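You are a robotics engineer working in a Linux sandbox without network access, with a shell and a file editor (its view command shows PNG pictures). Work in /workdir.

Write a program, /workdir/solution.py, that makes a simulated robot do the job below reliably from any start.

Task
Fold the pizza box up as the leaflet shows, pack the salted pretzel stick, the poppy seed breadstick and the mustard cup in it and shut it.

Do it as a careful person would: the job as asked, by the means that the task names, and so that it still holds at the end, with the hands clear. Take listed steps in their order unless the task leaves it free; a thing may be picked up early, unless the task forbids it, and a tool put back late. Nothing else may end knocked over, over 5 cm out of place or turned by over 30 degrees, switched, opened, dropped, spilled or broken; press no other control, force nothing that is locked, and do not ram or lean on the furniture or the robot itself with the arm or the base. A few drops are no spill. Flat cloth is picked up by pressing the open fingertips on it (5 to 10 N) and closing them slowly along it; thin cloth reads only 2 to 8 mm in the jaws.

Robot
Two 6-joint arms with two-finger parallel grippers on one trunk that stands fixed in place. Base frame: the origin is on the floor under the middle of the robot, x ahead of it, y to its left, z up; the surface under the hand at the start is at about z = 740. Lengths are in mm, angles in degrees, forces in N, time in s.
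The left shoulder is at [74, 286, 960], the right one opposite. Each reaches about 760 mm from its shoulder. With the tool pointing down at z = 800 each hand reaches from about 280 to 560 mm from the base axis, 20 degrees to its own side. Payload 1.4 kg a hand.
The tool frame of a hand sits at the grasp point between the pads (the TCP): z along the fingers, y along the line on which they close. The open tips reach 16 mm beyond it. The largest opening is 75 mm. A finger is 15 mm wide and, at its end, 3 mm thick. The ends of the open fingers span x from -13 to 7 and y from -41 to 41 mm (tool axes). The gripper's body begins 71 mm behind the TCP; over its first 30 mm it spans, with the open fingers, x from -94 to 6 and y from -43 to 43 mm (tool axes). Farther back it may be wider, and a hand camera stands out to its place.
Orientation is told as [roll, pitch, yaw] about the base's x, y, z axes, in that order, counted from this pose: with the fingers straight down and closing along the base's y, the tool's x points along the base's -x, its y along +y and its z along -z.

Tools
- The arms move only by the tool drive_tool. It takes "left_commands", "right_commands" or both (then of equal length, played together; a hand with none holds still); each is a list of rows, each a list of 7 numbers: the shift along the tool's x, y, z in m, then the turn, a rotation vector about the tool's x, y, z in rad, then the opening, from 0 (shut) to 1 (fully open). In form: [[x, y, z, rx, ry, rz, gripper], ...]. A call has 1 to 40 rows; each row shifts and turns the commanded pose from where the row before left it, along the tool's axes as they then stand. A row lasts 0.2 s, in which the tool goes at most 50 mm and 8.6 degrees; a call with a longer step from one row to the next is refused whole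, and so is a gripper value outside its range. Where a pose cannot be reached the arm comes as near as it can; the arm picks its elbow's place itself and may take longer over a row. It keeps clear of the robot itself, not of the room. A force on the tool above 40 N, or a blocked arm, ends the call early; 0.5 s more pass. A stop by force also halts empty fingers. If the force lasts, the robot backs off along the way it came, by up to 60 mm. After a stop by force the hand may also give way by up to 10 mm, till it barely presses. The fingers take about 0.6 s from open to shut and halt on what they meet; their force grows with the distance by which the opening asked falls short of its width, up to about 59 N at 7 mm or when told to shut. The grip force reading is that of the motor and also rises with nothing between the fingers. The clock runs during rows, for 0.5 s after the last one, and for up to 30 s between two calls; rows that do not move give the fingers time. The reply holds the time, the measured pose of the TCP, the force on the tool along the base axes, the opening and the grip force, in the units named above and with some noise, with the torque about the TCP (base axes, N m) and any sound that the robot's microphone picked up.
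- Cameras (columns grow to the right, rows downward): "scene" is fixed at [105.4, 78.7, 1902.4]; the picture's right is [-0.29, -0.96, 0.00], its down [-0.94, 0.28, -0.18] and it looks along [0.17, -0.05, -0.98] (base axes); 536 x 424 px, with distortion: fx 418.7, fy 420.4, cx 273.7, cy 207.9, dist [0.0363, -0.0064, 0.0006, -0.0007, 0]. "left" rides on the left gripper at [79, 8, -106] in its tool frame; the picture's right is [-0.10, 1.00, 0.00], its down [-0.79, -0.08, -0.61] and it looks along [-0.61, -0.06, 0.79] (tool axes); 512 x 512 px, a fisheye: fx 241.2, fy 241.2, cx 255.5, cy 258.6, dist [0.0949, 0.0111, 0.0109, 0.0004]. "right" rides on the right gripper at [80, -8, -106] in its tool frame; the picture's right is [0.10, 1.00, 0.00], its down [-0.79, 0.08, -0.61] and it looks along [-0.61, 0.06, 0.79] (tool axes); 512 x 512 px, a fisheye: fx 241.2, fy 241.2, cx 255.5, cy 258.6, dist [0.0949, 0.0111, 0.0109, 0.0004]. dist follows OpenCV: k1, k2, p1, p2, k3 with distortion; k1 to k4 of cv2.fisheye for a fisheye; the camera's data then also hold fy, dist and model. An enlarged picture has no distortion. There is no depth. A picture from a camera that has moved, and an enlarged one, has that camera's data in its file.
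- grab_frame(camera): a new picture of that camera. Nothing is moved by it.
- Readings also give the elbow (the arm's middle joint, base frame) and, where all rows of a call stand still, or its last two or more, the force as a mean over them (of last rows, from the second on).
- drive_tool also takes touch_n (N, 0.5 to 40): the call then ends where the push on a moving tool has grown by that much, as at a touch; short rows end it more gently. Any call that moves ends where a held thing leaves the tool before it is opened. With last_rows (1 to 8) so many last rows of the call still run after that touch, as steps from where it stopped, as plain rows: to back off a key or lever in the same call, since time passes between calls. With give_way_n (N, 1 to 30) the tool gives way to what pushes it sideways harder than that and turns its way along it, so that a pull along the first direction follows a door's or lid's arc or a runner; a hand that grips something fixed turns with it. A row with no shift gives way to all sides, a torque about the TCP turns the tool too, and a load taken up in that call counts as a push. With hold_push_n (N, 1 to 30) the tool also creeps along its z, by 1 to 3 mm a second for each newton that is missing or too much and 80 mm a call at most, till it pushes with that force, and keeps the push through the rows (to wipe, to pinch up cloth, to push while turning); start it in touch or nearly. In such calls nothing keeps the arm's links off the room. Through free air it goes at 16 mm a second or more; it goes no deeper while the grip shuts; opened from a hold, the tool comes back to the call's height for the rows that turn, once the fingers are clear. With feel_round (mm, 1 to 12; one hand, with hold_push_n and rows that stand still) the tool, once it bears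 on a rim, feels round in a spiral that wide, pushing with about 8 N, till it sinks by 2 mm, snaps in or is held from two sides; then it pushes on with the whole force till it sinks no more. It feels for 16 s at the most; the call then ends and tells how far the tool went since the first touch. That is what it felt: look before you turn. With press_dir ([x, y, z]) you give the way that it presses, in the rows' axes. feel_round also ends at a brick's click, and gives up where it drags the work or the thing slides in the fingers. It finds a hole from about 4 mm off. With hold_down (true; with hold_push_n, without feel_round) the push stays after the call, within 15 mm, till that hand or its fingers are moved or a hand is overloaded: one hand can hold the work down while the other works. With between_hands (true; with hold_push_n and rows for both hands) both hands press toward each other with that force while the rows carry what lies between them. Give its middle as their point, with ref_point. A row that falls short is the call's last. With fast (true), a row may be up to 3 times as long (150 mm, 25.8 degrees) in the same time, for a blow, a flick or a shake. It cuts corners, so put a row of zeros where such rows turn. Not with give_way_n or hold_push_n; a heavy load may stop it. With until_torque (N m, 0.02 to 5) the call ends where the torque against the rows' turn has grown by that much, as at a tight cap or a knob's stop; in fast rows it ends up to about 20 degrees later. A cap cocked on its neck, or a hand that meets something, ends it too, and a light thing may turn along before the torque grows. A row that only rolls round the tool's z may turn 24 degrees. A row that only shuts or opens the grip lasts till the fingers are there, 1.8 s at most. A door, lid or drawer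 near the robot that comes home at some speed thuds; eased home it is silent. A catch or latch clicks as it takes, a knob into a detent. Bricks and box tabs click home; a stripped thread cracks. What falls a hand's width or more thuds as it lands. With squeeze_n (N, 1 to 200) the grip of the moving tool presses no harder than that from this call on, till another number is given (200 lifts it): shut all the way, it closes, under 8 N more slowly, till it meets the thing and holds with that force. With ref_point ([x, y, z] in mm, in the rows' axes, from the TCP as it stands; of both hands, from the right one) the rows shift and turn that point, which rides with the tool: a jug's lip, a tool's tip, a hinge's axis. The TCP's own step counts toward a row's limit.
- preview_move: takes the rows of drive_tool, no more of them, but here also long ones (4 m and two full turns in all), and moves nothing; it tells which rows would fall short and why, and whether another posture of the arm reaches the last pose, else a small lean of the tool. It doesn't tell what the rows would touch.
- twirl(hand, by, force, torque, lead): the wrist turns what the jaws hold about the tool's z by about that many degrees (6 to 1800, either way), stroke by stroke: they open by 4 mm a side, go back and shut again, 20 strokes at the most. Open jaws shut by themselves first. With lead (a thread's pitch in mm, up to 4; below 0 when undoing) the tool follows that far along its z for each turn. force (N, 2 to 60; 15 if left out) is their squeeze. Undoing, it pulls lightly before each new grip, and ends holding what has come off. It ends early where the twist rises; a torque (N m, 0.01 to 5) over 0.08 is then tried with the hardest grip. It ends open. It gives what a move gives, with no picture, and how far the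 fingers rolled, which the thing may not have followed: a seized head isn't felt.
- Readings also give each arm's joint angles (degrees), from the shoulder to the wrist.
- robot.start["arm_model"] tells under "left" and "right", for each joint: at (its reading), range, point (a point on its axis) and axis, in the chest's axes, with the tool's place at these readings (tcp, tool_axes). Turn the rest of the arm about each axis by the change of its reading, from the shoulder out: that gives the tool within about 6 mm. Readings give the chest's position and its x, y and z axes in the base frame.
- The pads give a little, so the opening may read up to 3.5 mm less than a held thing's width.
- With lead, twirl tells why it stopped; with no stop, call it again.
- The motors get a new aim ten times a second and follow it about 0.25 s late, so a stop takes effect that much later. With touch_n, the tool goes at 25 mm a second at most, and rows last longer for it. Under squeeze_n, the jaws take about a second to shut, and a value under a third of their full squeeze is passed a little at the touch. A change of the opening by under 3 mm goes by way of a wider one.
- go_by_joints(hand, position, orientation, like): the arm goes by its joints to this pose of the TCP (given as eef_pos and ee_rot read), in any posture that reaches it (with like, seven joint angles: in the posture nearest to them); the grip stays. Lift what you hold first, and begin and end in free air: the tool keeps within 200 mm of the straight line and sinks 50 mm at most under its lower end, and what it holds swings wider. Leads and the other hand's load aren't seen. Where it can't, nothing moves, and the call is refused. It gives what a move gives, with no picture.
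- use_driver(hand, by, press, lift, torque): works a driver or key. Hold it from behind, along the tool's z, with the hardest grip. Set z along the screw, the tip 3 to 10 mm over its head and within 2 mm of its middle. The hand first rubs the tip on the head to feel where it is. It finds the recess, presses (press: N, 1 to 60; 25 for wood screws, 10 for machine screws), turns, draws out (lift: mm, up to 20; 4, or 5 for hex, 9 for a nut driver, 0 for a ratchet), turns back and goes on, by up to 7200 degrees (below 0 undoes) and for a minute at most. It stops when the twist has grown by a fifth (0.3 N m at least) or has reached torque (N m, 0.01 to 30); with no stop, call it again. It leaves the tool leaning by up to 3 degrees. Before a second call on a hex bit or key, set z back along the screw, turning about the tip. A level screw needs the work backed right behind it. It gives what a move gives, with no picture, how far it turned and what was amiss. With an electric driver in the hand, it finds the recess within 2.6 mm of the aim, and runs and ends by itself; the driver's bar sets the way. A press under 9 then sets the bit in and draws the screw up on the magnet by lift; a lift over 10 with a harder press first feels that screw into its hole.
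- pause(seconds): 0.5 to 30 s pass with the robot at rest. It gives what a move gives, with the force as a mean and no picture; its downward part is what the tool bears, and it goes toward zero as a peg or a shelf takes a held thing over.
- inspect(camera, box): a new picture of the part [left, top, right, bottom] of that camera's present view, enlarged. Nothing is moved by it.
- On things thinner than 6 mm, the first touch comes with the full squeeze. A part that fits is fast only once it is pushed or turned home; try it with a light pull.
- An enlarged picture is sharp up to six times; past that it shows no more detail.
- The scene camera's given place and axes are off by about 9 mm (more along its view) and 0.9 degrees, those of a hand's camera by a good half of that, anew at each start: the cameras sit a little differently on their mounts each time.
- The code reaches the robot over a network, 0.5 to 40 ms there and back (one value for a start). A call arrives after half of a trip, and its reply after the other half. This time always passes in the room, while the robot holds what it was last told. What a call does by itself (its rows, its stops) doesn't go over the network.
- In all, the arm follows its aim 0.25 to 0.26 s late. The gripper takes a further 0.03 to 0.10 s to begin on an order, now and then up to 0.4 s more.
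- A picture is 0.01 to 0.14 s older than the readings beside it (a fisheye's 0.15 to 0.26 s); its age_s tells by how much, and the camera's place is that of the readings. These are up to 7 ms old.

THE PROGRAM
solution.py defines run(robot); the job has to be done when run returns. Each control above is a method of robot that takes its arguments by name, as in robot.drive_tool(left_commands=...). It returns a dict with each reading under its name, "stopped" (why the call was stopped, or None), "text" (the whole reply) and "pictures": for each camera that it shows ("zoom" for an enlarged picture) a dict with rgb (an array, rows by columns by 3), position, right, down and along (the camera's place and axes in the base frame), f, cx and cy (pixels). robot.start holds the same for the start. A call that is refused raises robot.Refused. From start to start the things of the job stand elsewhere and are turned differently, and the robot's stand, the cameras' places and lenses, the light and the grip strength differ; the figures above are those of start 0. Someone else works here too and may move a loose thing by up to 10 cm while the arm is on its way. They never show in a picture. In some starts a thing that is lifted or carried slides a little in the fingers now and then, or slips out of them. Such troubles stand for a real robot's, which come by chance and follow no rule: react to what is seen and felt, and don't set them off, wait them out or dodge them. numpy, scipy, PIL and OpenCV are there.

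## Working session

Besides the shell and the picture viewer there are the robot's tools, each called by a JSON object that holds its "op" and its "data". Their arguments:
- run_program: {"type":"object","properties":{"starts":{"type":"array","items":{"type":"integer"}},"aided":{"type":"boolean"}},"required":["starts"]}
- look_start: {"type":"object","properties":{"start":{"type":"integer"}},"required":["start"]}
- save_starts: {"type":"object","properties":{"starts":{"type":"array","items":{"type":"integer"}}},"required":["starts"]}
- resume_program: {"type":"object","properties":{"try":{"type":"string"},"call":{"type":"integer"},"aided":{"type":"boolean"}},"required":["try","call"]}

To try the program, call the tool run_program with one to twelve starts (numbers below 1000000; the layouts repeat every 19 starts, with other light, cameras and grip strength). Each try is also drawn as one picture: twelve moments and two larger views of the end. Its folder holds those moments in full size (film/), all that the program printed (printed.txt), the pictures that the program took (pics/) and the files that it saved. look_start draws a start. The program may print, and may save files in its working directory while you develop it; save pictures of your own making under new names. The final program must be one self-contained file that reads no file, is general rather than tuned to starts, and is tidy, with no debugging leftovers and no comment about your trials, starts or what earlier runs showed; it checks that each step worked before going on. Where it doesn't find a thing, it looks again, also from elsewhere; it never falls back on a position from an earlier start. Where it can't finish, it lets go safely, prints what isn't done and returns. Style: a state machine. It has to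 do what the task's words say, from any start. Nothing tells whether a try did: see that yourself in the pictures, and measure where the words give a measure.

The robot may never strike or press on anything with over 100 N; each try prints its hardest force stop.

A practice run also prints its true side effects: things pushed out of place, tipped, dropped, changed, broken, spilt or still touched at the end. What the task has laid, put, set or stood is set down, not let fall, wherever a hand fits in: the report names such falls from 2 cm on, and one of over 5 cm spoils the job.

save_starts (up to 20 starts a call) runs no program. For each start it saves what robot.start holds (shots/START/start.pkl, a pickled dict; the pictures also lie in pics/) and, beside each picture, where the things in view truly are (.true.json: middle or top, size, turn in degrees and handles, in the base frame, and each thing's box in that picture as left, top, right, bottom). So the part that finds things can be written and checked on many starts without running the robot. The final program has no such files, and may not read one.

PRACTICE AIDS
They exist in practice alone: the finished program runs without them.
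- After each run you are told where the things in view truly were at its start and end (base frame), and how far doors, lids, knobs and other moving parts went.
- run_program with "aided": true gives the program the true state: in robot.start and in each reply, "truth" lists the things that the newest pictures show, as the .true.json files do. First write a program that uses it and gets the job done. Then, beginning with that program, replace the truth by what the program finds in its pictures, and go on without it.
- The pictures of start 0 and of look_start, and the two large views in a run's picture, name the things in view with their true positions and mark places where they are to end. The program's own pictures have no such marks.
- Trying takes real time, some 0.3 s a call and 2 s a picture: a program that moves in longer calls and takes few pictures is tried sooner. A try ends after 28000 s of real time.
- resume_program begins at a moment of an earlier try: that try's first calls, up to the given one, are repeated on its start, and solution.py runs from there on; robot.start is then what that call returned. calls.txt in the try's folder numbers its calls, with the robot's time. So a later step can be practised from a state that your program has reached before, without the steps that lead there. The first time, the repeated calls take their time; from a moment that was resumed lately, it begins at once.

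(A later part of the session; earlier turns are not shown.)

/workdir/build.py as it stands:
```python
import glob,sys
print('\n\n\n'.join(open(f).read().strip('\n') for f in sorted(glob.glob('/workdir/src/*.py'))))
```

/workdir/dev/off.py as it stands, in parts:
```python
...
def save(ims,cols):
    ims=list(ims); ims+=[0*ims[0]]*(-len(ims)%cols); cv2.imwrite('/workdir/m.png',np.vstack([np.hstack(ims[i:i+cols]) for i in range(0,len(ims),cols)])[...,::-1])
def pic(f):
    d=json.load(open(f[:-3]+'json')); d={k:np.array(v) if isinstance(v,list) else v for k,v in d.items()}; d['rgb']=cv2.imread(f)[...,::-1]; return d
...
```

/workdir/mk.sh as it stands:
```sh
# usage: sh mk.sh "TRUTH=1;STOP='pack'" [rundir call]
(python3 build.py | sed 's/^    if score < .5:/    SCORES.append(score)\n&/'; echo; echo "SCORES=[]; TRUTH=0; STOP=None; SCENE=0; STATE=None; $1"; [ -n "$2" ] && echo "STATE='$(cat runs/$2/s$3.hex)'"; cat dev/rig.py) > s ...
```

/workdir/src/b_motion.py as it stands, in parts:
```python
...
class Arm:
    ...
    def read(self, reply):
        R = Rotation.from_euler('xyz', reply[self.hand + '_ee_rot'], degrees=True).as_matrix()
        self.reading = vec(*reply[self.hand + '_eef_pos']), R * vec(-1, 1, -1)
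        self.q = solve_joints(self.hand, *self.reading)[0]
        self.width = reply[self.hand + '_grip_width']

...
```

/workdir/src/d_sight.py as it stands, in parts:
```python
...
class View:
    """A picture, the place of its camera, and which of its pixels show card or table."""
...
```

{"op": "run_program", "data": {"starts": [56,57,58,59,60,61,62,63,64,65]}}

```text
start 56: the program ran to its end; ended at 774 s after 593 calls; force stops 0; side effects: none; picture: runs/093_start56/film.png
truly, at the start (base frame, mm): pizza box middle [414.0, -17.0, 741.0], turned 6.0 degrees; salted pretzel stick middle [548.0, -458.0, 766.0], turned 154.0 degrees; pizza box inside top [413.0, -15.0, 743.0], turned 6.0 degrees; poppy seed breadstick middle [581.0, -396.0, 766.0], turned 149.0 degrees; mustard cup middle [546.0, 460.0, 755.0], turned -28.0 degrees; pizza box lid flap middle [376.0, 348.0, 741.0], turned to 0.0 degrees (shut 90.0, open 0.0); pizza box lid middle [388.0, 231.0, 741.0], turned to 0.0 degrees (shut 90.0, open 0.0); pizza box left lid wing middle [276.0, 224.0, 741.0], turned to 0.0 degrees (shut 90.0, open 0.0); pizza box right lid wing middle [500.0, 246.0, 741.0], turned to 0.0 degrees (shut 90.0, open 0.0); pizza box back wall middle [401.0, 110.0, 741.0], turned to -0.0 degrees (shut 90.0, open 0.0); white serving board middle [565.0, -427.0, 746.0], turned 62.0 degrees; pizza box left back ear middle [279.0, 97.0, 741.0], turned to 0.0 degrees (shut 90.0, open 0.0); pizza box right back ear middle [522.0, 122.0, 741.0], turned to 0.0 degrees (shut 90.0, open 0.0); pizza box left front ear middle [305.0, -156.0, 741.0], turned to -0.0 degrees (shut 90.0, open 0.0); pizza box inner wall middle [432.0, -200.0, 741.0], turned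 to 0.0 degrees (shut 90.0, open 0.0)
truly, at the end (base frame, mm): pizza box middle [385.0, -57.0, 741.0], turned -4.0 degrees; pizza box inside top [385.0, -56.0, 743.0], turned -4.0 degrees; pizza box wall top middle [378.0, -156.0, 793.0], turned to 85.3 degrees (shut 90.0, open 0.0); white serving board middle [565.0, -427.0, 746.0], turned 62.0 degrees; pizza box front wall middle [378.0, -159.0, 767.0], turned to 89.5 degrees (shut 90.0, open 0.0); pizza box inner wall middle [378.0, -152.0, 768.0], turned to 93.9 degrees (shut 90.0, open 0.0); pizza box lid flap middle [378.0, -147.0, 770.0], turned to 86.9 degrees (shut 90.0, open 0.0)
truly, parts that move: pizza box lid flap turns from 90 (shut) to 0 (open) degrees: 0 at the start, -19.7 to 119.6 on the way, 86.9 at the end; pizza box lid turns from 90 (shut) to 0 (open) degrees: 0 at the start, -1.9 to 92.8 on the way, 92.8 at the end; pizza box left lid wing turns from 90 (shut) to 0 (open) degrees: 0 at the start, 0 to 147.2 on the way, 87.9 at the end; pizza box right lid wing turns from 90 (shut) to 0 (open) degrees: 0 at the start, -0.6 to 150.2 on the way, 88.5 at the end; pizza box back wall turns from 90 (shut) to 0 (open) degrees: -0 at the start, -3.3 to 90.5 on the way, 87.5 at the end; pizza box left back ear turns from 90 (shut) to 0 (open) degrees: 0 at the start, -2.4 to 152.6 on the way, 89.5 at the end; pizza box right back ear turns from 90 (shut) to 0 (open) degrees: 0 at the start, -5.8 to 163.1 on the way, 89.6 at the end; pizza box left front ear turns from 90 (shut) to 0 (open) degrees: -0 at the start, -2.4 to 138.5 on the way, 89.6 at the end

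start 57: the program ran to its end; ended at 851 s after 655 calls; force stops 0; side effects: none; picture: runs/093_start57/film.png
truly, at the start (base frame, mm): pizza box middle [384.0, -91.0, 741.0], turned -15.0 degrees; salted pretzel stick middle [489.0, -443.0, 766.0], turned -85.0 degrees; pizza box inside top [385.0, -90.0, 743.0], turned -15.0 degrees; poppy seed breadstick middle [420.0, -447.0, 766.0], turned -90.0 degrees; mustard cup middle [282.0, 421.0, 755.0], turned -100.0 degrees; pizza box left lid wing middle [340.0, 182.0, 741.0], turned to 0.0 degrees (shut 90.0, open 0.0); pizza box lid flap middle [477.0, 264.0, 741.0], turned to 0.0 degrees (shut 90.0, open 0.0); pizza box lid middle [447.0, 150.0, 741.0], turned to 0.0 degrees (shut 90.0, open 0.0); white serving board middle [454.0, -445.0, 746.0], turned -177.0 degrees; pizza box left back ear middle [298.0, 62.0, 741.0], turned to 0.0 degrees (shut 90.0, open 0.0); pizza box inner wall middle [338.0, -270.0, 741.0], turned to 0.0 degrees (shut 90.0, open 0.0); pizza box wall top middle [345.0, -242.0, 741.0], turned to -0.0 degrees (shut 90.0, open 0.0); pizza box right lid wing middle [557.0, 125.0, 741.0], turned to 0.0 degrees (shut 90.0, open 0.0); pizza box back wall middle [416.0, 32.0, 741.0], turned to -0.0 degrees (shut 90.0, open 0.0); pizza box left front ear middle [234.0, -184.0, 741.0], turned to -0.0 degrees (shut 90.0, open 0.0); pizza box front wall middle [352.0, -214.0, 741.0], turned to -0.0 degrees (shut 90.0, open 0.0)
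truly, at the end (base frame, mm): pizza box middle [377.0, -53.0, 741.0], turned -4.0 degrees; pizza box inside top [378.0, -52.0, 743.0], turned -4.0 degrees; white serving board middle [454.0, -445.0, 746.0], turned -177.0 degrees; pizza box wall top middle [371.0, -152.0, 793.0], turned to 86.6 degrees (shut 90.0, open 0.0); pizza box front wall middle [370.0, -155.0, 767.0], turned to 89.4 degrees (shut 90.0, open 0.0); pizza box inner wall middle [371.0, -148.0, 768.0], turned to 92.6 degrees (shut 90.0, open 0.0); pizza box lid flap middle [371.0, -143.0, 770.0], turned to 86.9 degrees (shut 90.0, open 0.0)
truly, parts that move: pizza box left lid wing turns from 90 (shut) to 0 (open) degrees: 0 at the start, -0.2 to 150 on the way, 88.4 at the end; pizza box lid flap turns from 90 (shut) to 0 (open) degrees: 0 at the start, -22.3 to 119.3 on the way, 86.9 at the end; pizza box lid turns from 90 (shut) to 0 (open) degrees: 0 at the start, -2 to 92.8 on the way, 92.8 at the end; pizza box left back ear turns from 90 (shut) to 0 (open) degrees: 0 at the start, -4 to 156.5 on the way, 89.6 at the end; pizza box inner wall turns from 90 (shut) to 0 (open) degrees: 0 at the start, 0 to 109.4 on the way, 92.6 at the end; pizza box wall top turns from 90 (shut) to 0 (open) degrees: -0 at the start, -0 to 97.4 on the way, 86.6 at the end; pizza box right lid wing turns from 90 (shut) to 0 (open) degrees: 0 at the start, -0.6 to 149.6 on the way, 88.3 at the end; pizza box back wall turns from 90 (shut) to 0 (open) degrees: -0 at the start, -3.4 to 90.5 on the way, 87.5 at the end

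start 58: the program ran to its end; ended at 802 s after 642 calls; force stops 0; side effects: none; picture: runs/093_start58/film.png
truly, at the start (base frame, mm): pizza box middle [328.0, -178.0, 741.0], turned 3.0 degrees; salted pretzel stick middle [377.0, -477.0, 766.0], turned 18.0 degrees; pizza box inside top [328.0, -176.0, 743.0], turned 3.0 degrees; poppy seed breadstick middle [396.0, -544.0, 766.0], turned 13.0 degrees; mustard cup middle [423.0, 388.0, 755.0], turned -149.0 degrees; pizza box front wall middle [334.0, -305.0, 741.0], turned to -0.0 degrees (shut 90.0, open 0.0); pizza box wall top middle [336.0, -334.0, 741.0], turned to -0.0 degrees (shut 90.0, open 0.0); pizza box back wall middle [322.0, -51.0, 741.0], turned to -0.0 degrees (shut 90.0, open 0.0); pizza box inner wall middle [337.0, -362.0, 741.0], turned to 0.0 degrees (shut 90.0, open 0.0); pizza box lid middle [317.0, 71.0, 741.0], turned to 0.0 degrees (shut 90.0, open 0.0); pizza box left back ear middle [201.0, -57.0, 741.0], turned to 0.0 degrees (shut 90.0, open 0.0); pizza box left lid wing middle [204.0, 69.0, 741.0], turned to 0.0 degrees (shut 90.0, open 0.0); pizza box left front ear middle [213.0, -311.0, 741.0], turned to -0.0 degrees (shut 90.0, open 0.0); pizza box right front ear middle [456.0, -299.0, 741.0], turned to -0.0 degrees (shut 90.0, open 0.0); pizza box right back ear middle [444.0, -45.0, 741.0], turned to 0.0 degrees (shut 90.0, open 0.0); pizza box right lid wing middle [429.0, 80.0, 741.0], turned to 0.0 degrees (shut 90.0, open 0.0)
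truly, at the end (base frame, mm): pizza box middle [393.0, -52.0, 741.0], turned -4.0 degrees; pizza box inside top [393.0, -51.0, 743.0], turned -4.0 degrees; white serving board middle [386.0, -510.0, 746.0], turned -74.0 degrees; pizza box wall top middle [386.0, -151.0, 793.0], turned to 86.2 degrees (shut 90.0, open 0.0); pizza box front wall middle [386.0, -154.0, 767.0], turned to 89.5 degrees (shut 90.0, open 0.0); pizza box inner wall middle [386.0, -147.0, 768.0], turned to 92.9 degrees (shut 90.0, open 0.0); pizza box lid flap middle [387.0, -142.0, 770.0], turned to 86.9 degrees (shut 90.0, open 0.0)
truly, parts that move: pizza box front wall turns from 90 (shut) to 0 (open) degrees: -0 at the start, -0 to 92 on the way, 89.5 at the end; pizza box wall top turns from 90 (shut) to 0 (open) degrees: -0 at the start, -0 to 97 on the way, 86.2 at the end; pizza box back wall turns from 90 (shut) to 0 (open) degrees: -0 at the start, -3.3 to 90.5 on the way, 87.6 at the end; pizza box inner wall turns from 90 (shut) to 0 (open) degrees: 0 at the start, 0 to 110.1 on the way, 92.9 at the end; pizza box lid turns from 90 (shut) to 0 (open) degrees: 0 at the start, -2.9 to 92.8 on the way, 92.8 at the end; pizza box left back ear turns from 90 (shut) to 0 (open) degrees: 0 at the start, -9.8 to 153 on the way, 89.6 at the end; pizza box left lid wing turns from 90 (shut) to 0 (open) degrees: 0 at the start, 0 to 147.9 on the way, 87.9 at the end; pizza box left front ear turns from 90 (shut) to 0 (open) degrees: -0 at the start, -9.8 to 142.3 on the way, 89.6 at the end

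start 59: the program ran to its end; ended at 831 s after 642 calls; force stops 0; side effects: none; picture: runs/093_start59/film.png
truly, at the start (base frame, mm): pizza box middle [516.0, -2.0, 741.0], turned 11.0 degrees; salted pretzel stick middle [402.0, -337.0, 766.0], turned 35.0 degrees; pizza box inside top [515.0, -1.0, 743.0], turned 11.0 degrees; poppy seed breadstick middle [440.0, -396.0, 766.0], turned 30.0 degrees; mustard cup middle [508.0, 462.0, 755.0], turned -117.0 degrees; pizza box left front ear middle [419.0, -150.0, 741.0], turned to -0.0 degrees (shut 90.0, open 0.0); pizza box left side middle [395.0, -25.0, 741.0], turned to 0.0 degrees (shut 90.0, open 0.0); pizza box lid flap middle [448.0, 358.0, 741.0], turned to 0.0 degrees (shut 90.0, open 0.0); white serving board middle [421.0, -367.0, 746.0], turned -57.0 degrees; pizza box wall top middle [544.0, -156.0, 741.0], turned to -0.0 degrees (shut 90.0, open 0.0); pizza box front wall middle [539.0, -128.0, 741.0], turned to -0.0 degrees (shut 90.0, open 0.0); pizza box inner wall middle [550.0, -184.0, 741.0], turned to 0.0 degrees (shut 90.0, open 0.0); pizza box left lid wing middle [359.0, 225.0, 741.0], turned to 0.0 degrees (shut 90.0, open 0.0); pizza box lid middle [470.0, 243.0, 741.0], turned to 0.0 degrees (shut 90.0, open 0.0); pizza box left back ear middle [372.0, 100.0, 741.0], turned to 0.0 degrees (shut 90.0, open 0.0); pizza box right lid wing middle [579.0, 267.0, 741.0], turned to 0.0 degrees (shut 90.0, open 0.0)
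truly, at the end (base frame, mm): pizza box middle [376.0, -59.0, 741.0], turned -4.0 degrees; pizza box inside top [376.0, -57.0, 743.0], turned -4.0 degrees; white serving board middle [421.0, -367.0, 746.0], turned -57.0 degrees; pizza box wall top middle [369.0, -157.0, 793.0], turned to 87.5 degrees (shut 90.0, open 0.0); pizza box front wall middle [368.0, -160.0, 767.0], turned to 89.4 degrees (shut 90.0, open 0.0); pizza box inner wall middle [369.0, -153.0, 768.0], turned to 91.7 degrees (shut 90.0, open 0.0)
truly, parts that move: pizza box left front ear turns from 90 (shut) to 0 (open) degrees: -0 at the start, -5 to 135.8 on the way, 89.6 at the end; pizza box left side turns from 90 (shut) to 0 (open) degrees: 0 at the start, 0 to 137 on the way, 89.3 at the end; pizza box lid flap turns from 90 (shut) to 0 (open) degrees: 0 at the start, -18.8 to 120 on the way, 87.3 at the end; pizza box wall top turns from 90 (shut) to 0 (open) degrees: -0 at the start, -0 to 103.7 on the way, 87.5 at the end; pizza box front wall turns from 90 (shut) to 0 (open) degrees: -0 at the start, -0 to 92 on the way, 89.4 at the end; pizza box inner wall turns from 90 (shut) to 0 (open) degrees: 0 at the start, 0 to 109.4 on the way, 91.7 at the end; pizza box left lid wing turns from 90 (shut) to 0 (open) degrees: 0 at the start, 0 to 149.7 on the way, 88.3 at the end; pizza box lid turns from 90 (shut) to 0 (open) degrees: 0 at the start, -1.8 to 92.3 on the way, 92.3 at the end

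start 60: the program ran to its end; ended at 733 s after 589 calls; force stops 0; side effects: none; picture: runs/093_start60/film.png
truly, at the start (base frame, mm): pizza box middle [342.0, -55.0, 741.0], turned 10.0 degrees; salted pretzel stick middle [351.0, -489.0, 766.0], turned -177.0 degrees; pizza box inside top [342.0, -53.0, 743.0], turned 10.0 degrees; poppy seed breadstick middle [349.0, -419.0, 766.0], turned 178.0 degrees; mustard cup middle [303.0, 441.0, 755.0], turned -153.0 degrees; pizza box left back ear middle [200.0, 49.0, 741.0], turned to 0.0 degrees (shut 90.0, open 0.0); pizza box back wall middle [320.0, 71.0, 741.0], turned to -0.0 degrees (shut 90.0, open 0.0); pizza box left side middle [222.0, -76.0, 741.0], turned to 0.0 degrees (shut 90.0, open 0.0); pizza box inner wall middle [374.0, -236.0, 741.0], turned to 0.0 degrees (shut 90.0, open 0.0); pizza box wall top middle [369.0, -209.0, 741.0], turned to -0.0 degrees (shut 90.0, open 0.0); pizza box front wall middle [364.0, -180.0, 741.0], turned to -0.0 degrees (shut 90.0, open 0.0); pizza box left front ear middle [244.0, -201.0, 741.0], turned to -0.0 degrees (shut 90.0, open 0.0); pizza box left lid wing middle [188.0, 175.0, 741.0], turned to 0.0 degrees (shut 90.0, open 0.0); pizza box lid middle [299.0, 191.0, 741.0], turned to 0.0 degrees (shut 90.0, open 0.0); pizza box right back ear middle [440.0, 91.0, 741.0], turned to 0.0 degrees (shut 90.0, open 0.0); pizza box right side middle [462.0, -34.0, 741.0], turned to 0.0 degrees (shut 90.0, open 0.0)
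truly, at the end (base frame, mm): pizza box middle [368.0, -48.0, 741.0], turned -2.0 degrees; pizza box inside top [368.0, -46.0, 743.0], turned -2.0 degrees; white serving board middle [350.0, -454.0, 746.0], turned 91.0 degrees; pizza box wall top middle [364.0, -146.0, 793.0], turned to 86.7 degrees (shut 90.0, open 0.0); pizza box front wall middle [364.0, -150.0, 767.0], turned to 89.4 degrees (shut 90.0, open 0.0); pizza box inner wall middle [364.0, -142.0, 768.0], turned to 92.5 degrees (shut 90.0, open 0.0); pizza box lid flap middle [364.0, -138.0, 772.0], turned to 88.5 degrees (shut 90.0, open 0.0)
truly, parts that move: pizza box left back ear turns from 90 (shut) to 0 (open) degrees: 0 at the start, -2.7 to 153.8 on the way, 89.6 at the end; pizza box back wall turns from 90 (shut) to 0 (open) degrees: -0 at the start, -3.3 to 90.5 on the way, 88.5 at the end; pizza box left side turns from 90 (shut) to 0 (open) degrees: 0 at the start, 0 to 135.8 on the way, 89.2 at the end; pizza box inner wall turns from 90 (shut) to 0 (open) degrees: 0 at the start, -0.9 to 109.6 on the way, 92.5 at the end; pizza box wall top turns from 90 (shut) to 0 (open) degrees: -0 at the start, -0 to 99.4 on the way, 86.7 at the end; pizza box front wall turns from 90 (shut) to 0 (open) degrees: -0 at the start, -0 to 92.5 on the way, 89.4 at the end; pizza box left front ear turns from 90 (shut) to 0 (open) degrees: -0 at the start, -2.7 to 144 on the way, 89.6 at the end; pizza box left lid wing turns from 90 (shut) to 0 (open) degrees: 0 at the start, 0 to 150.4 on the way, 88.7 at the end

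start 61: the program ran to its end; ended at 780 s after 603 calls; force stops 0; side effects: none; picture: runs/093_start61/film.png
truly, at the start (base frame, mm): pizza box middle [390.0, -101.0, 741.0], turned 3.0 degrees; salted pretzel stick middle [427.0, -523.0, 766.0], turned -149.0 degrees; pizza box inside top [390.0, -100.0, 743.0], turned 3.0 degrees; poppy seed breadstick middle [393.0, -461.0, 766.0], turned -154.0 degrees; mustard cup middle [472.0, 352.0, 755.0], turned 97.0 degrees; pizza box left back ear middle [262.0, 19.0, 741.0], turned to 0.0 degrees (shut 90.0, open 0.0); pizza box left side middle [268.0, -108.0, 741.0], turned to 0.0 degrees (shut 90.0, open 0.0); pizza box back wall middle [383.0, 26.0, 741.0], turned to -0.0 degrees (shut 90.0, open 0.0); pizza box left lid wing middle [265.0, 145.0, 741.0], turned to 0.0 degrees (shut 90.0, open 0.0); pizza box left front ear middle [275.0, -235.0, 741.0], turned to -0.0 degrees (shut 90.0, open 0.0); pizza box wall top middle [399.0, -257.0, 741.0], turned to -0.0 degrees (shut 90.0, open 0.0); pizza box inner wall middle [400.0, -286.0, 741.0], turned to 0.0 degrees (shut 90.0, open 0.0); pizza box front wall middle [397.0, -228.0, 741.0], turned to -0.0 degrees (shut 90.0, open 0.0); pizza box lid middle [377.0, 148.0, 741.0], turned to 0.0 degrees (shut 90.0, open 0.0); pizza box right back ear middle [505.0, 32.0, 741.0], turned to 0.0 degrees (shut 90.0, open 0.0); pizza box right front ear middle [519.0, -222.0, 741.0], turned to -0.0 degrees (shut 90.0, open 0.0)
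truly, at the end (base frame, mm): pizza box middle [387.0, -52.0, 741.0], turned -3.0 degrees; pizza box inside top [387.0, -51.0, 743.0], turned -3.0 degrees; white serving board middle [409.0, -491.0, 746.0], turned 119.0 degrees; pizza box wall top middle [381.0, -151.0, 793.0], turned to 85.9 degrees (shut 90.0, open 0.0); pizza box front wall middle [381.0, -154.0, 767.0], turned to 89.5 degrees (shut 90.0, open 0.0); pizza box inner wall middle [381.0, -147.0, 768.0], turned to 93.3 degrees (shut 90.0, open 0.0); pizza box lid flap middle [382.0, -142.0, 770.0], turned to 86.9 degrees (shut 90.0, open 0.0)
truly, parts that move: pizza box left back ear turns from 90 (shut) to 0 (open) degrees: 0 at the start, -3.2 to 153.8 on the way, 89.5 at the end; pizza box left side turns from 90 (shut) to 0 (open) degrees: 0 at the start, 0 to 136.1 on the way, 89.3 at the end; pizza box back wall turns from 90 (shut) to 0 (open) degrees: -0 at the start, -3.5 to 90.5 on the way, 87.5 at the end; pizza box left lid wing turns from 90 (shut) to 0 (open) degrees: 0 at the start, -0.1 to 149.2 on the way, 88 at the end; pizza box left front ear turns from 90 (shut) to 0 (open) degrees: -0 at the start, -3.2 to 142.9 on the way, 89.6 at the end; pizza box wall top turns from 90 (shut) to 0 (open) degrees: -0 at the start, -0 to 97.2 on the way, 85.9 at the end; pizza box inner wall turns from 90 (shut) to 0 (open) degrees: 0 at the start, 0 to 109.6 on the way, 93.3 at the end; pizza box front wall turns from 90 (shut) to 0 (open) degrees: -0 at the start, -0 to 93.1 on the way, 89.5 at the end

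start 62: the program ran to its end; ended at 822 s after 634 calls; force stops 0; side effects: none; picture: runs/093_start62/film.png
truly, at the start (base frame, mm): pizza box middle [478.0, -25.0, 741.0], turned -26.0 degrees; salted pretzel stick middle [498.0, -445.0, 766.0], turned -164.0 degrees; pizza box inside top [479.0, -23.0, 743.0], turned -26.0 degrees; poppy seed breadstick middle [481.0, -377.0, 766.0], turned -169.0 degrees; mustard cup middle [523.0, 475.0, 755.0], turned 107.0 degrees; pizza box inner wall middle [397.0, -191.0, 741.0], turned to 0.0 degrees (shut 90.0, open 0.0); pizza box wall top middle [410.0, -165.0, 741.0], turned to -0.0 degrees (shut 90.0, open 0.0); pizza box front wall middle [423.0, -139.0, 741.0], turned to -0.0 degrees (shut 90.0, open 0.0); pizza box left front ear middle [313.0, -86.0, 741.0], turned to -0.0 degrees (shut 90.0, open 0.0); pizza box left side middle [369.0, 29.0, 741.0], turned to 0.0 degrees (shut 90.0, open 0.0); pizza box left back ear middle [425.0, 143.0, 741.0], turned to 0.0 degrees (shut 90.0, open 0.0); pizza box right front ear middle [532.0, -193.0, 741.0], turned to -0.0 degrees (shut 90.0, open 0.0); white serving board middle [489.0, -411.0, 746.0], turned 104.0 degrees; pizza box back wall middle [534.0, 89.0, 741.0], turned to -0.0 degrees (shut 90.0, open 0.0); pizza box right side middle [588.0, -79.0, 741.0], turned to 0.0 degrees (shut 90.0, open 0.0); pizza box left lid wing middle [489.0, 251.0, 741.0], turned to 0.0 degrees (shut 90.0, open 0.0)
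truly, at the end (base frame, mm): pizza box middle [367.0, -59.0, 741.0], turned -5.0 degrees; pizza box inside top [367.0, -57.0, 743.0], turned -5.0 degrees; white serving board middle [489.0, -411.0, 746.0], turned 104.0 degrees; pizza box wall top middle [358.0, -157.0, 793.0], turned to 88.4 degrees (shut 90.0, open 0.0); pizza box front wall middle [357.0, -160.0, 767.0], turned to 89.4 degrees (shut 90.0, open 0.0); pizza box inner wall middle [358.0, -153.0, 768.0], turned to 90.8 degrees (shut 90.0, open 0.0); pizza box lid flap middle [358.0, -149.0, 772.0], turned to 87.3 degrees (shut 90.0, open 0.0)
truly, parts that move: pizza box inner wall turns from 90 (shut) to 0 (open) degrees: 0 at the start, 0 to 111.8 on the way, 90.8 at the end; pizza box wall top turns from 90 (shut) to 0 (open) degrees: -0 at the start, -0 to 96.3 on the way, 88.4 at the end; pizza box front wall turns from 90 (shut) to 0 (open) degrees: -0 at the start, -0 to 92.7 on the way, 89.4 at the end; pizza box left front ear turns from 90 (shut) to 0 (open) degrees: -0 at the start, -3.7 to 137.1 on the way, 89.6 at the end; pizza box left side turns from 90 (shut) to 0 (open) degrees: 0 at the start, 0 to 136.4 on the way, 89.3 at the end; pizza box left back ear turns from 90 (shut) to 0 (open) degrees: 0 at the start, -3.7 to 153.8 on the way, 89.5 at the end; pizza box right front ear turns from 90 (shut) to 0 (open) degrees: -0 at the start, -7.2 to 144.5 on the way, 89.6 at the end; pizza box back wall turns from 90 (shut) to 0 (open) degrees: -0 at the start, -3.4 to 90.5 on the way, 87.5 at the end

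start 63: the program ran to its end; ended at 888 s after 664 calls; force stops 0; side effects: none; picture: runs/093_start63/film.png
truly, at the start (base frame, mm): pizza box middle [475.0, -68.0, 741.0], turned 11.0 degrees; salted pretzel stick middle [445.0, -466.0, 766.0], turned -161.0 degrees; pizza box inside top [475.0, -67.0, 743.0], turned 11.0 degrees; poppy seed breadstick middle [425.0, -399.0, 766.0], turned -166.0 degrees; mustard cup middle [480.0, 383.0, 755.0], turned 0.0 degrees; pizza box left back ear middle [330.0, 32.0, 741.0], turned to 0.0 degrees (shut 90.0, open 0.0); pizza box left lid wing middle [315.0, 157.0, 741.0], turned to 0.0 degrees (shut 90.0, open 0.0); pizza box left side middle [355.0, -93.0, 741.0], turned to 0.0 degrees (shut 90.0, open 0.0); pizza box back wall middle [450.0, 56.0, 741.0], turned to -0.0 degrees (shut 90.0, open 0.0); pizza box left front ear middle [381.0, -218.0, 741.0], turned to -0.0 degrees (shut 90.0, open 0.0); pizza box lid middle [425.0, 176.0, 741.0], turned to 0.0 degrees (shut 90.0, open 0.0); pizza box front wall middle [500.0, -193.0, 741.0], turned to -0.0 degrees (shut 90.0, open 0.0); pizza box wall top middle [506.0, -221.0, 741.0], turned to -0.0 degrees (shut 90.0, open 0.0); pizza box inner wall middle [512.0, -249.0, 741.0], turned to 0.0 degrees (shut 90.0, open 0.0); pizza box lid flap middle [402.0, 291.0, 741.0], turned to 0.0 degrees (shut 90.0, open 0.0); white serving board middle [435.0, -433.0, 746.0], turned 107.0 degrees
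truly, at the end (base frame, mm): pizza box middle [389.0, -57.0, 741.0], turned -4.0 degrees; pizza box inside top [389.0, -55.0, 743.0], turned -4.0 degrees; white serving board middle [435.0, -433.0, 746.0], turned 107.0 degrees; pizza box wall top middle [382.0, -155.0, 793.0], turned to 87.6 degrees (shut 90.0, open 0.0); pizza box front wall middle [381.0, -158.0, 767.0], turned to 89.4 degrees (shut 90.0, open 0.0); pizza box inner wall middle [382.0, -151.0, 768.0], turned to 91.6 degrees (shut 90.0, open 0.0); pizza box lid flap middle [382.0, -146.0, 771.0], turned to 87.1 degrees (shut 90.0, open 0.0)
truly, parts that move: pizza box left back ear turns from 90 (shut) to 0 (open) degrees: 0 at the start, -3.5 to 156.8 on the way, 89.5 at the end; pizza box left lid wing turns from 90 (shut) to 0 (open) degrees: 0 at the start, -0.5 to 149.7 on the way, 88.3 at the end; pizza box left side turns from 90 (shut) to 0 (open) degrees: 0 at the start, 0 to 136.3 on the way, 89.3 at the end; pizza box back wall turns from 90 (shut) to 0 (open) degrees: -0 at the start, -3.4 to 90.6 on the way, 87.5 at the end; pizza box left front ear turns from 90 (shut) to 0 (open) degrees: -0 at the start, -3.5 to 138.9 on the way, 89.6 at the end; pizza box lid turns from 90 (shut) to 0 (open) degrees: 0 at the start, -1.9 to 92.5 on the way, 92.5 at the end; pizza box front wall turns from 90 (shut) to 0 (open) degrees: -0 at the start, -0 to 93 on the way, 89.4 at the end; pizza box wall top turns from 90 (shut) to 0 (open) degrees: -0 at the start, -0 to 100.5 on the way, 87.6 at the end

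start 64: the program ran to its end; ended at 511 s after 428 calls; force stops 0; side effects: none; picture: runs/093_start64/film.png
truly, at the start (base frame, mm): pizza box middle [317.0, -1.0, 741.0], turned -177.0 degrees; salted pretzel stick middle [325.0, -539.0, 766.0], turned -107.0 degrees; pizza box inside top [317.0, -3.0, 743.0], turned -177.0 degrees; poppy seed breadstick middle [259.0, -516.0, 766.0], turned -112.0 degrees; mustard cup middle [292.0, 266.0, 755.0], turned 135.0 degrees; pizza box lid flap middle [334.0, -367.0, 741.0], turned to 0.0 degrees (shut 90.0, open 0.0); pizza box lid middle [329.0, -250.0, 741.0], turned to 0.0 degrees (shut 90.0, open 0.0); pizza box left lid wing middle [441.0, -248.0, 741.0], turned to 0.0 degrees (shut 90.0, open 0.0); pizza box right lid wing middle [217.0, -259.0, 741.0], turned to 0.0 degrees (shut 90.0, open 0.0); pizza box inner wall middle [308.0, 183.0, 741.0], turned to 0.0 degrees (shut 90.0, open 0.0); pizza box back wall middle [323.0, -128.0, 741.0], turned to -0.0 degrees (shut 90.0, open 0.0); pizza box left back ear middle [445.0, -122.0, 741.0], turned to 0.0 degrees (shut 90.0, open 0.0); pizza box wall top middle [309.0, 155.0, 741.0], turned to -0.0 degrees (shut 90.0, open 0.0); white serving board middle [292.0, -527.0, 746.0], turned 161.0 degrees; pizza box right back ear middle [201.0, -134.0, 741.0], turned to 0.0 degrees (shut 90.0, open 0.0); pizza box front wall middle [311.0, 126.0, 741.0], turned to -0.0 degrees (shut 90.0, open 0.0)
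truly, at the end (base frame, mm): pizza box middle [399.0, 38.0, 741.0], turned 174.0 degrees; salted pretzel stick middle [325.0, -539.0, 766.0], turned -107.0 degrees; pizza box inside top [399.0, 36.0, 743.0], turned 174.0 degrees; poppy seed breadstick middle [259.0, -516.0, 766.0], turned -112.0 degrees; mustard cup middle [292.0, 266.0, 755.0], turned 135.0 degrees; white serving board middle [292.0, -527.0, 746.0], turned 161.0 degrees; pizza box lid flap middle [359.0, -327.0, 742.0], turned to 0.0 degrees (shut 90.0, open 0.0); pizza box right lid wing middle [260.0, -201.0, 742.0], turned to 0.3 degrees (shut 90.0, open 0.0); pizza box inner wall middle [415.0, 177.0, 803.0], turned to 1.1 degrees (shut 90.0, open 0.0); pizza box lid middle [372.0, -210.0, 741.0], turned to -0.0 degrees (shut 90.0, open 0.0); pizza box right front ear middle [337.0, 148.0, 773.0], turned to 79.8 degrees (shut 90.0, open 0.0); pizza box wall top middle [415.0, 180.0, 774.0], turned to 59.1 degrees (shut 90.0, open 0.0)
truly, parts that move: pizza box lid flap turns from 90 (shut) to 0 (open) degrees: 0 at the start, 0 to 0 on the way, 0 at the end; pizza box lid turns from 90 (shut) to 0 (open) degrees: 0 at the start, -0.2 to 0.2 on the way, -0 at the end; pizza box left lid wing turns from 90 (shut) to 0 (open) degrees: 0 at the start, 0 to 0 on the way, 0 at the end; pizza box right lid wing turns from 90 (shut) to 0 (open) degrees: 0 at the start, 0 to 0.3 on the way, 0.3 at the end; pizza box inner wall turns from 90 (shut) to 0 (open) degrees: 0 at the start, 0 to 6.4 on the way, 1.1 at the end; pizza box back wall turns from 90 (shut) to 0 (open) degrees: -0 at the start, -3.2 to 0.2 on the way, 0 at the end; pizza box left back ear turns from 90 (shut) to 0 (open) degrees: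 0 at the start, -8.9 to 163.5 on the way, 93.5 at the end; pizza box wall top turns from 90 (shut) to 0 (open) degrees: -0 at the start, -0 to 102.6 on the way, 59.1 at the end
Stopped: could not finish folding the front wall over the ears. Not done: folding the front wall over the ears; folding the back wall; folding the lid's wings; folding the lid's flap; packing the box; shutting the lid.

start 65: the program ran to its end; ended at 789 s after 625 calls; force stops 0; side effects: none; picture: runs/093_start65/film.png
truly, at the start (base frame, mm): pizza box middle [391.0, -22.0, 741.0], turned 10.0 degrees; salted pretzel stick middle [448.0, -367.0, 766.0], turned -16.0 degrees; pizza box inside top [391.0, -21.0, 743.0], turned 10.0 degrees; poppy seed breadstick middle [426.0, -433.0, 766.0], turned -21.0 degrees; mustard cup middle [556.0, 392.0, 755.0], turned -9.0 degrees; pizza box left back ear middle [249.0, 81.0, 741.0], turned to 0.0 degrees (shut 90.0, open 0.0); pizza box left side middle [271.0, -44.0, 741.0], turned to 0.0 degrees (shut 90.0, open 0.0); pizza box back wall middle [369.0, 103.0, 741.0], turned to -0.0 degrees (shut 90.0, open 0.0); pizza box left front ear middle [293.0, -169.0, 741.0], turned to -0.0 degrees (shut 90.0, open 0.0); pizza box left lid wing middle [237.0, 207.0, 741.0], turned to 0.0 degrees (shut 90.0, open 0.0); pizza box inner wall middle [423.0, -204.0, 741.0], turned to 0.0 degrees (shut 90.0, open 0.0); pizza box wall top middle [418.0, -176.0, 741.0], turned to -0.0 degrees (shut 90.0, open 0.0); pizza box front wall middle [413.0, -148.0, 741.0], turned to -0.0 degrees (shut 90.0, open 0.0); pizza box lid middle [348.0, 223.0, 741.0], turned to 0.0 degrees (shut 90.0, open 0.0); pizza box right back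 ear middle [490.0, 123.0, 741.0], turned to 0.0 degrees (shut 90.0, open 0.0); white serving board middle [437.0, -400.0, 746.0], turned -108.0 degrees
truly, at the end (base frame, mm): pizza box middle [380.0, -57.0, 741.0], turned -4.0 degrees; pizza box inside top [380.0, -56.0, 743.0], turned -4.0 degrees; white serving board middle [437.0, -400.0, 746.0], turned -108.0 degrees; pizza box wall top middle [373.0, -156.0, 793.0], turned to 87.8 degrees (shut 90.0, open 0.0); pizza box front wall middle [372.0, -159.0, 767.0], turned to 89.4 degrees (shut 90.0, open 0.0); pizza box inner wall middle [373.0, -152.0, 768.0], turned to 91.5 degrees (shut 90.0, open 0.0); pizza box lid flap middle [373.0, -147.0, 770.0], turned to 86.8 degrees (shut 90.0, open 0.0)
truly, parts that move: pizza box left back ear turns from 90 (shut) to 0 (open) degrees: 0 at the start, -2.7 to 155.7 on the way, 89.5 at the end; pizza box left side turns from 90 (shut) to 0 (open) degrees: 0 at the start, 0 to 135.8 on the way, 89.3 at the end; pizza box back wall turns from 90 (shut) to 0 (open) degrees: -0 at the start, -3.4 to 90.5 on the way, 87.5 at the end; pizza box left front ear turns from 90 (shut) to 0 (open) degrees: -0 at the start, -2.7 to 138.6 on the way, 89.6 at the end; pizza box left lid wing turns from 90 (shut) to 0 (open) degrees: 0 at the start, -0.1 to 149.7 on the way, 88.3 at the end; pizza box inner wall turns from 90 (shut) to 0 (open) degrees: 0 at the start, 0 to 110.4 on the way, 91.5 at the end; pizza box wall top turns from 90 (shut) to 0 (open) degrees: -0 at the start, -0 to 97.3 on the way, 87.8 at the end; pizza box front wall turns from 90 (shut) to 0 (open) degrees: -0 at the start, -0 to 93.1 on the way, 89.4 at the end
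```

```bash
cd /workdir && cp solution.py solution_093.py; cp -r src src_093; ls runs/093_start64; tail -125 runs/093_start64/calls.txt | cut -c1-110 | head -50
```

```text
calls.txt
film
film.png
pics
printed.txt
solution.py
304 384.5 s preview_move
305 388.6 s drive_tool
306 388.6 s grab_frame
307 389.3 s preview_move
308 393.2 s drive_tool
309 393.2 s grab_frame
310 393.3 s grab_frame
311 393.8 s preview_move
312 398.0 s drive_tool
313 398.0 s grab_frame
314 398.2 s preview_move
315 399.5 s drive_tool
316 399.5 s preview_move
317 400.4 s drive_tool
318 400.4 s preview_move
319 402.0 s drive_tool
320 402.0 s preview_move
321 402.9 s drive_tool
322 402.9 s preview_move
323 405.0 s drive_tool
324 405.1 s preview_move
325 409.4 s drive_tool
326 409.4 s grab_frame
327 410.1 s preview_move
328 414.0 s drive_tool
329 414.0 s grab_frame
330 414.0 s grab_frame
331 414.7 s preview_move
332 418.8 s drive_tool
333 418.8 s grab_frame
334 419.0 s preview_move
335 420.3 s drive_tool
336 420.4 s preview_move
337 421.3 s drive_tool
338 421.3 s preview_move
339 422.8 s drive_tool
340 422.8 s preview_move
341 423.7 s drive_tool
342 423.7 s preview_move
343 425.9 s drive_tool
344 425.9 s preview_move
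345 430.0 s drive_tool
346 430.0 s grab_frame
347 430.7 s preview_move
348 434.6 s drive_tool
349 434.6 s grab_frame
350 434.6 s grab_frame
351 434.9 s preview_move
352 439.1 s drive_tool
353 439.1 s grab_frame
```

View /workdir/runs/093_start64/film.png

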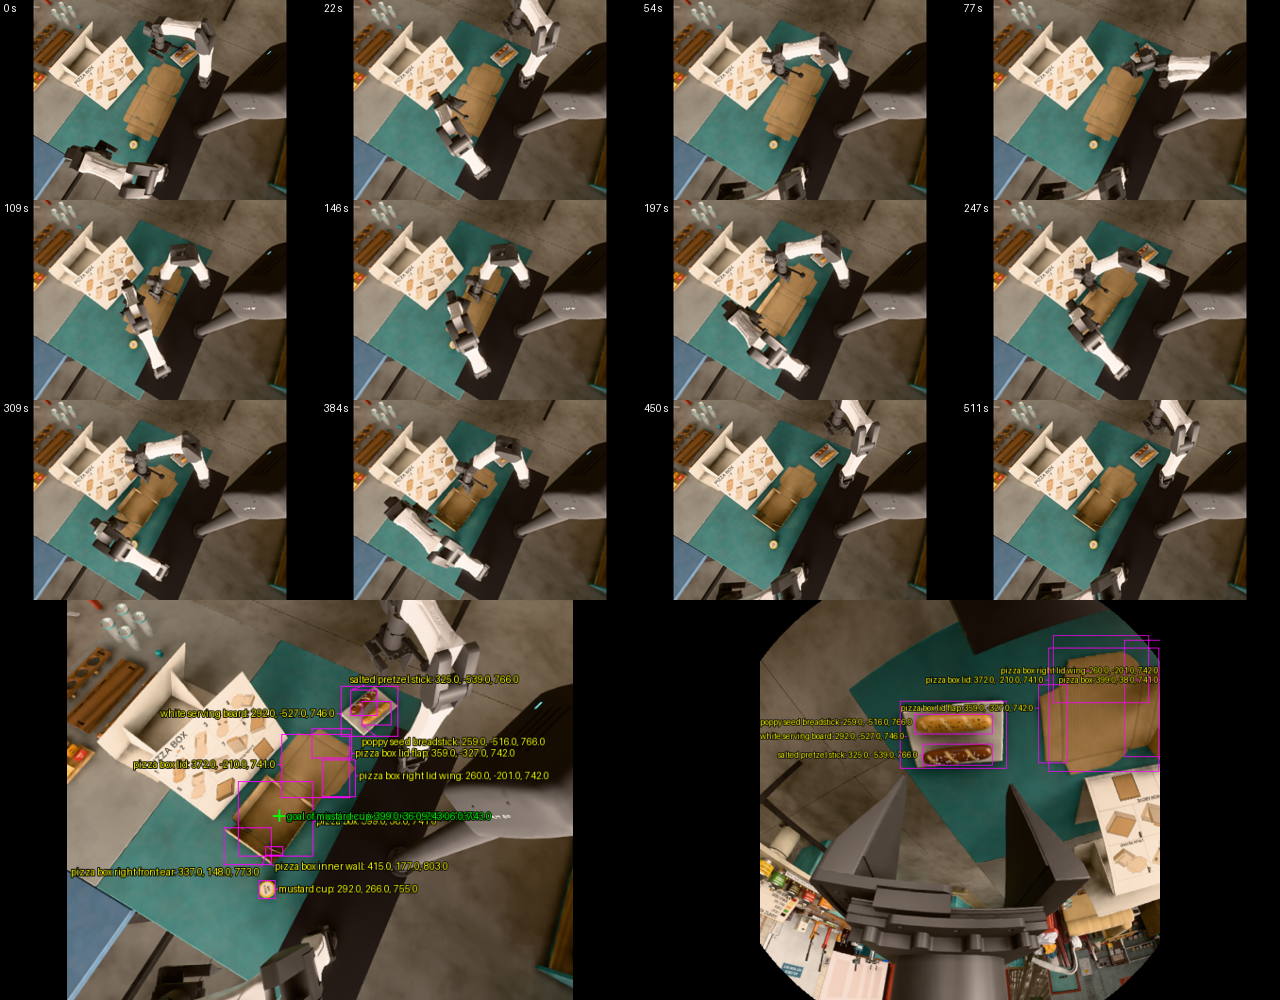

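```bash
cd /workdir && ls runs/093_start64/pics | grep png | tail -9 | tr '\n' ' '; cat > t.py <<'EOF'
exec(open('/workdir/dev/off.py').read())
F=sorted(glob.glob('runs/093_start64/pics/*left.png'))[-2:]
ims=[]
for f in F:
    v=View(pic(f)); ims+=[np.uint8(v.image),np.uint8(np.dstack([v.card,v.table,v.ground])*255)]
save(ims,2)
EOF
python3 t.py; sh mk.sh "SCENE=0;STOP='fold_back_wall'"
```

```text
424_scene.png 427_left.png 428_right.png 431_left.png 444_scene.png 447_left.png 448_right.png 451_left.png 464_scene.png 
```

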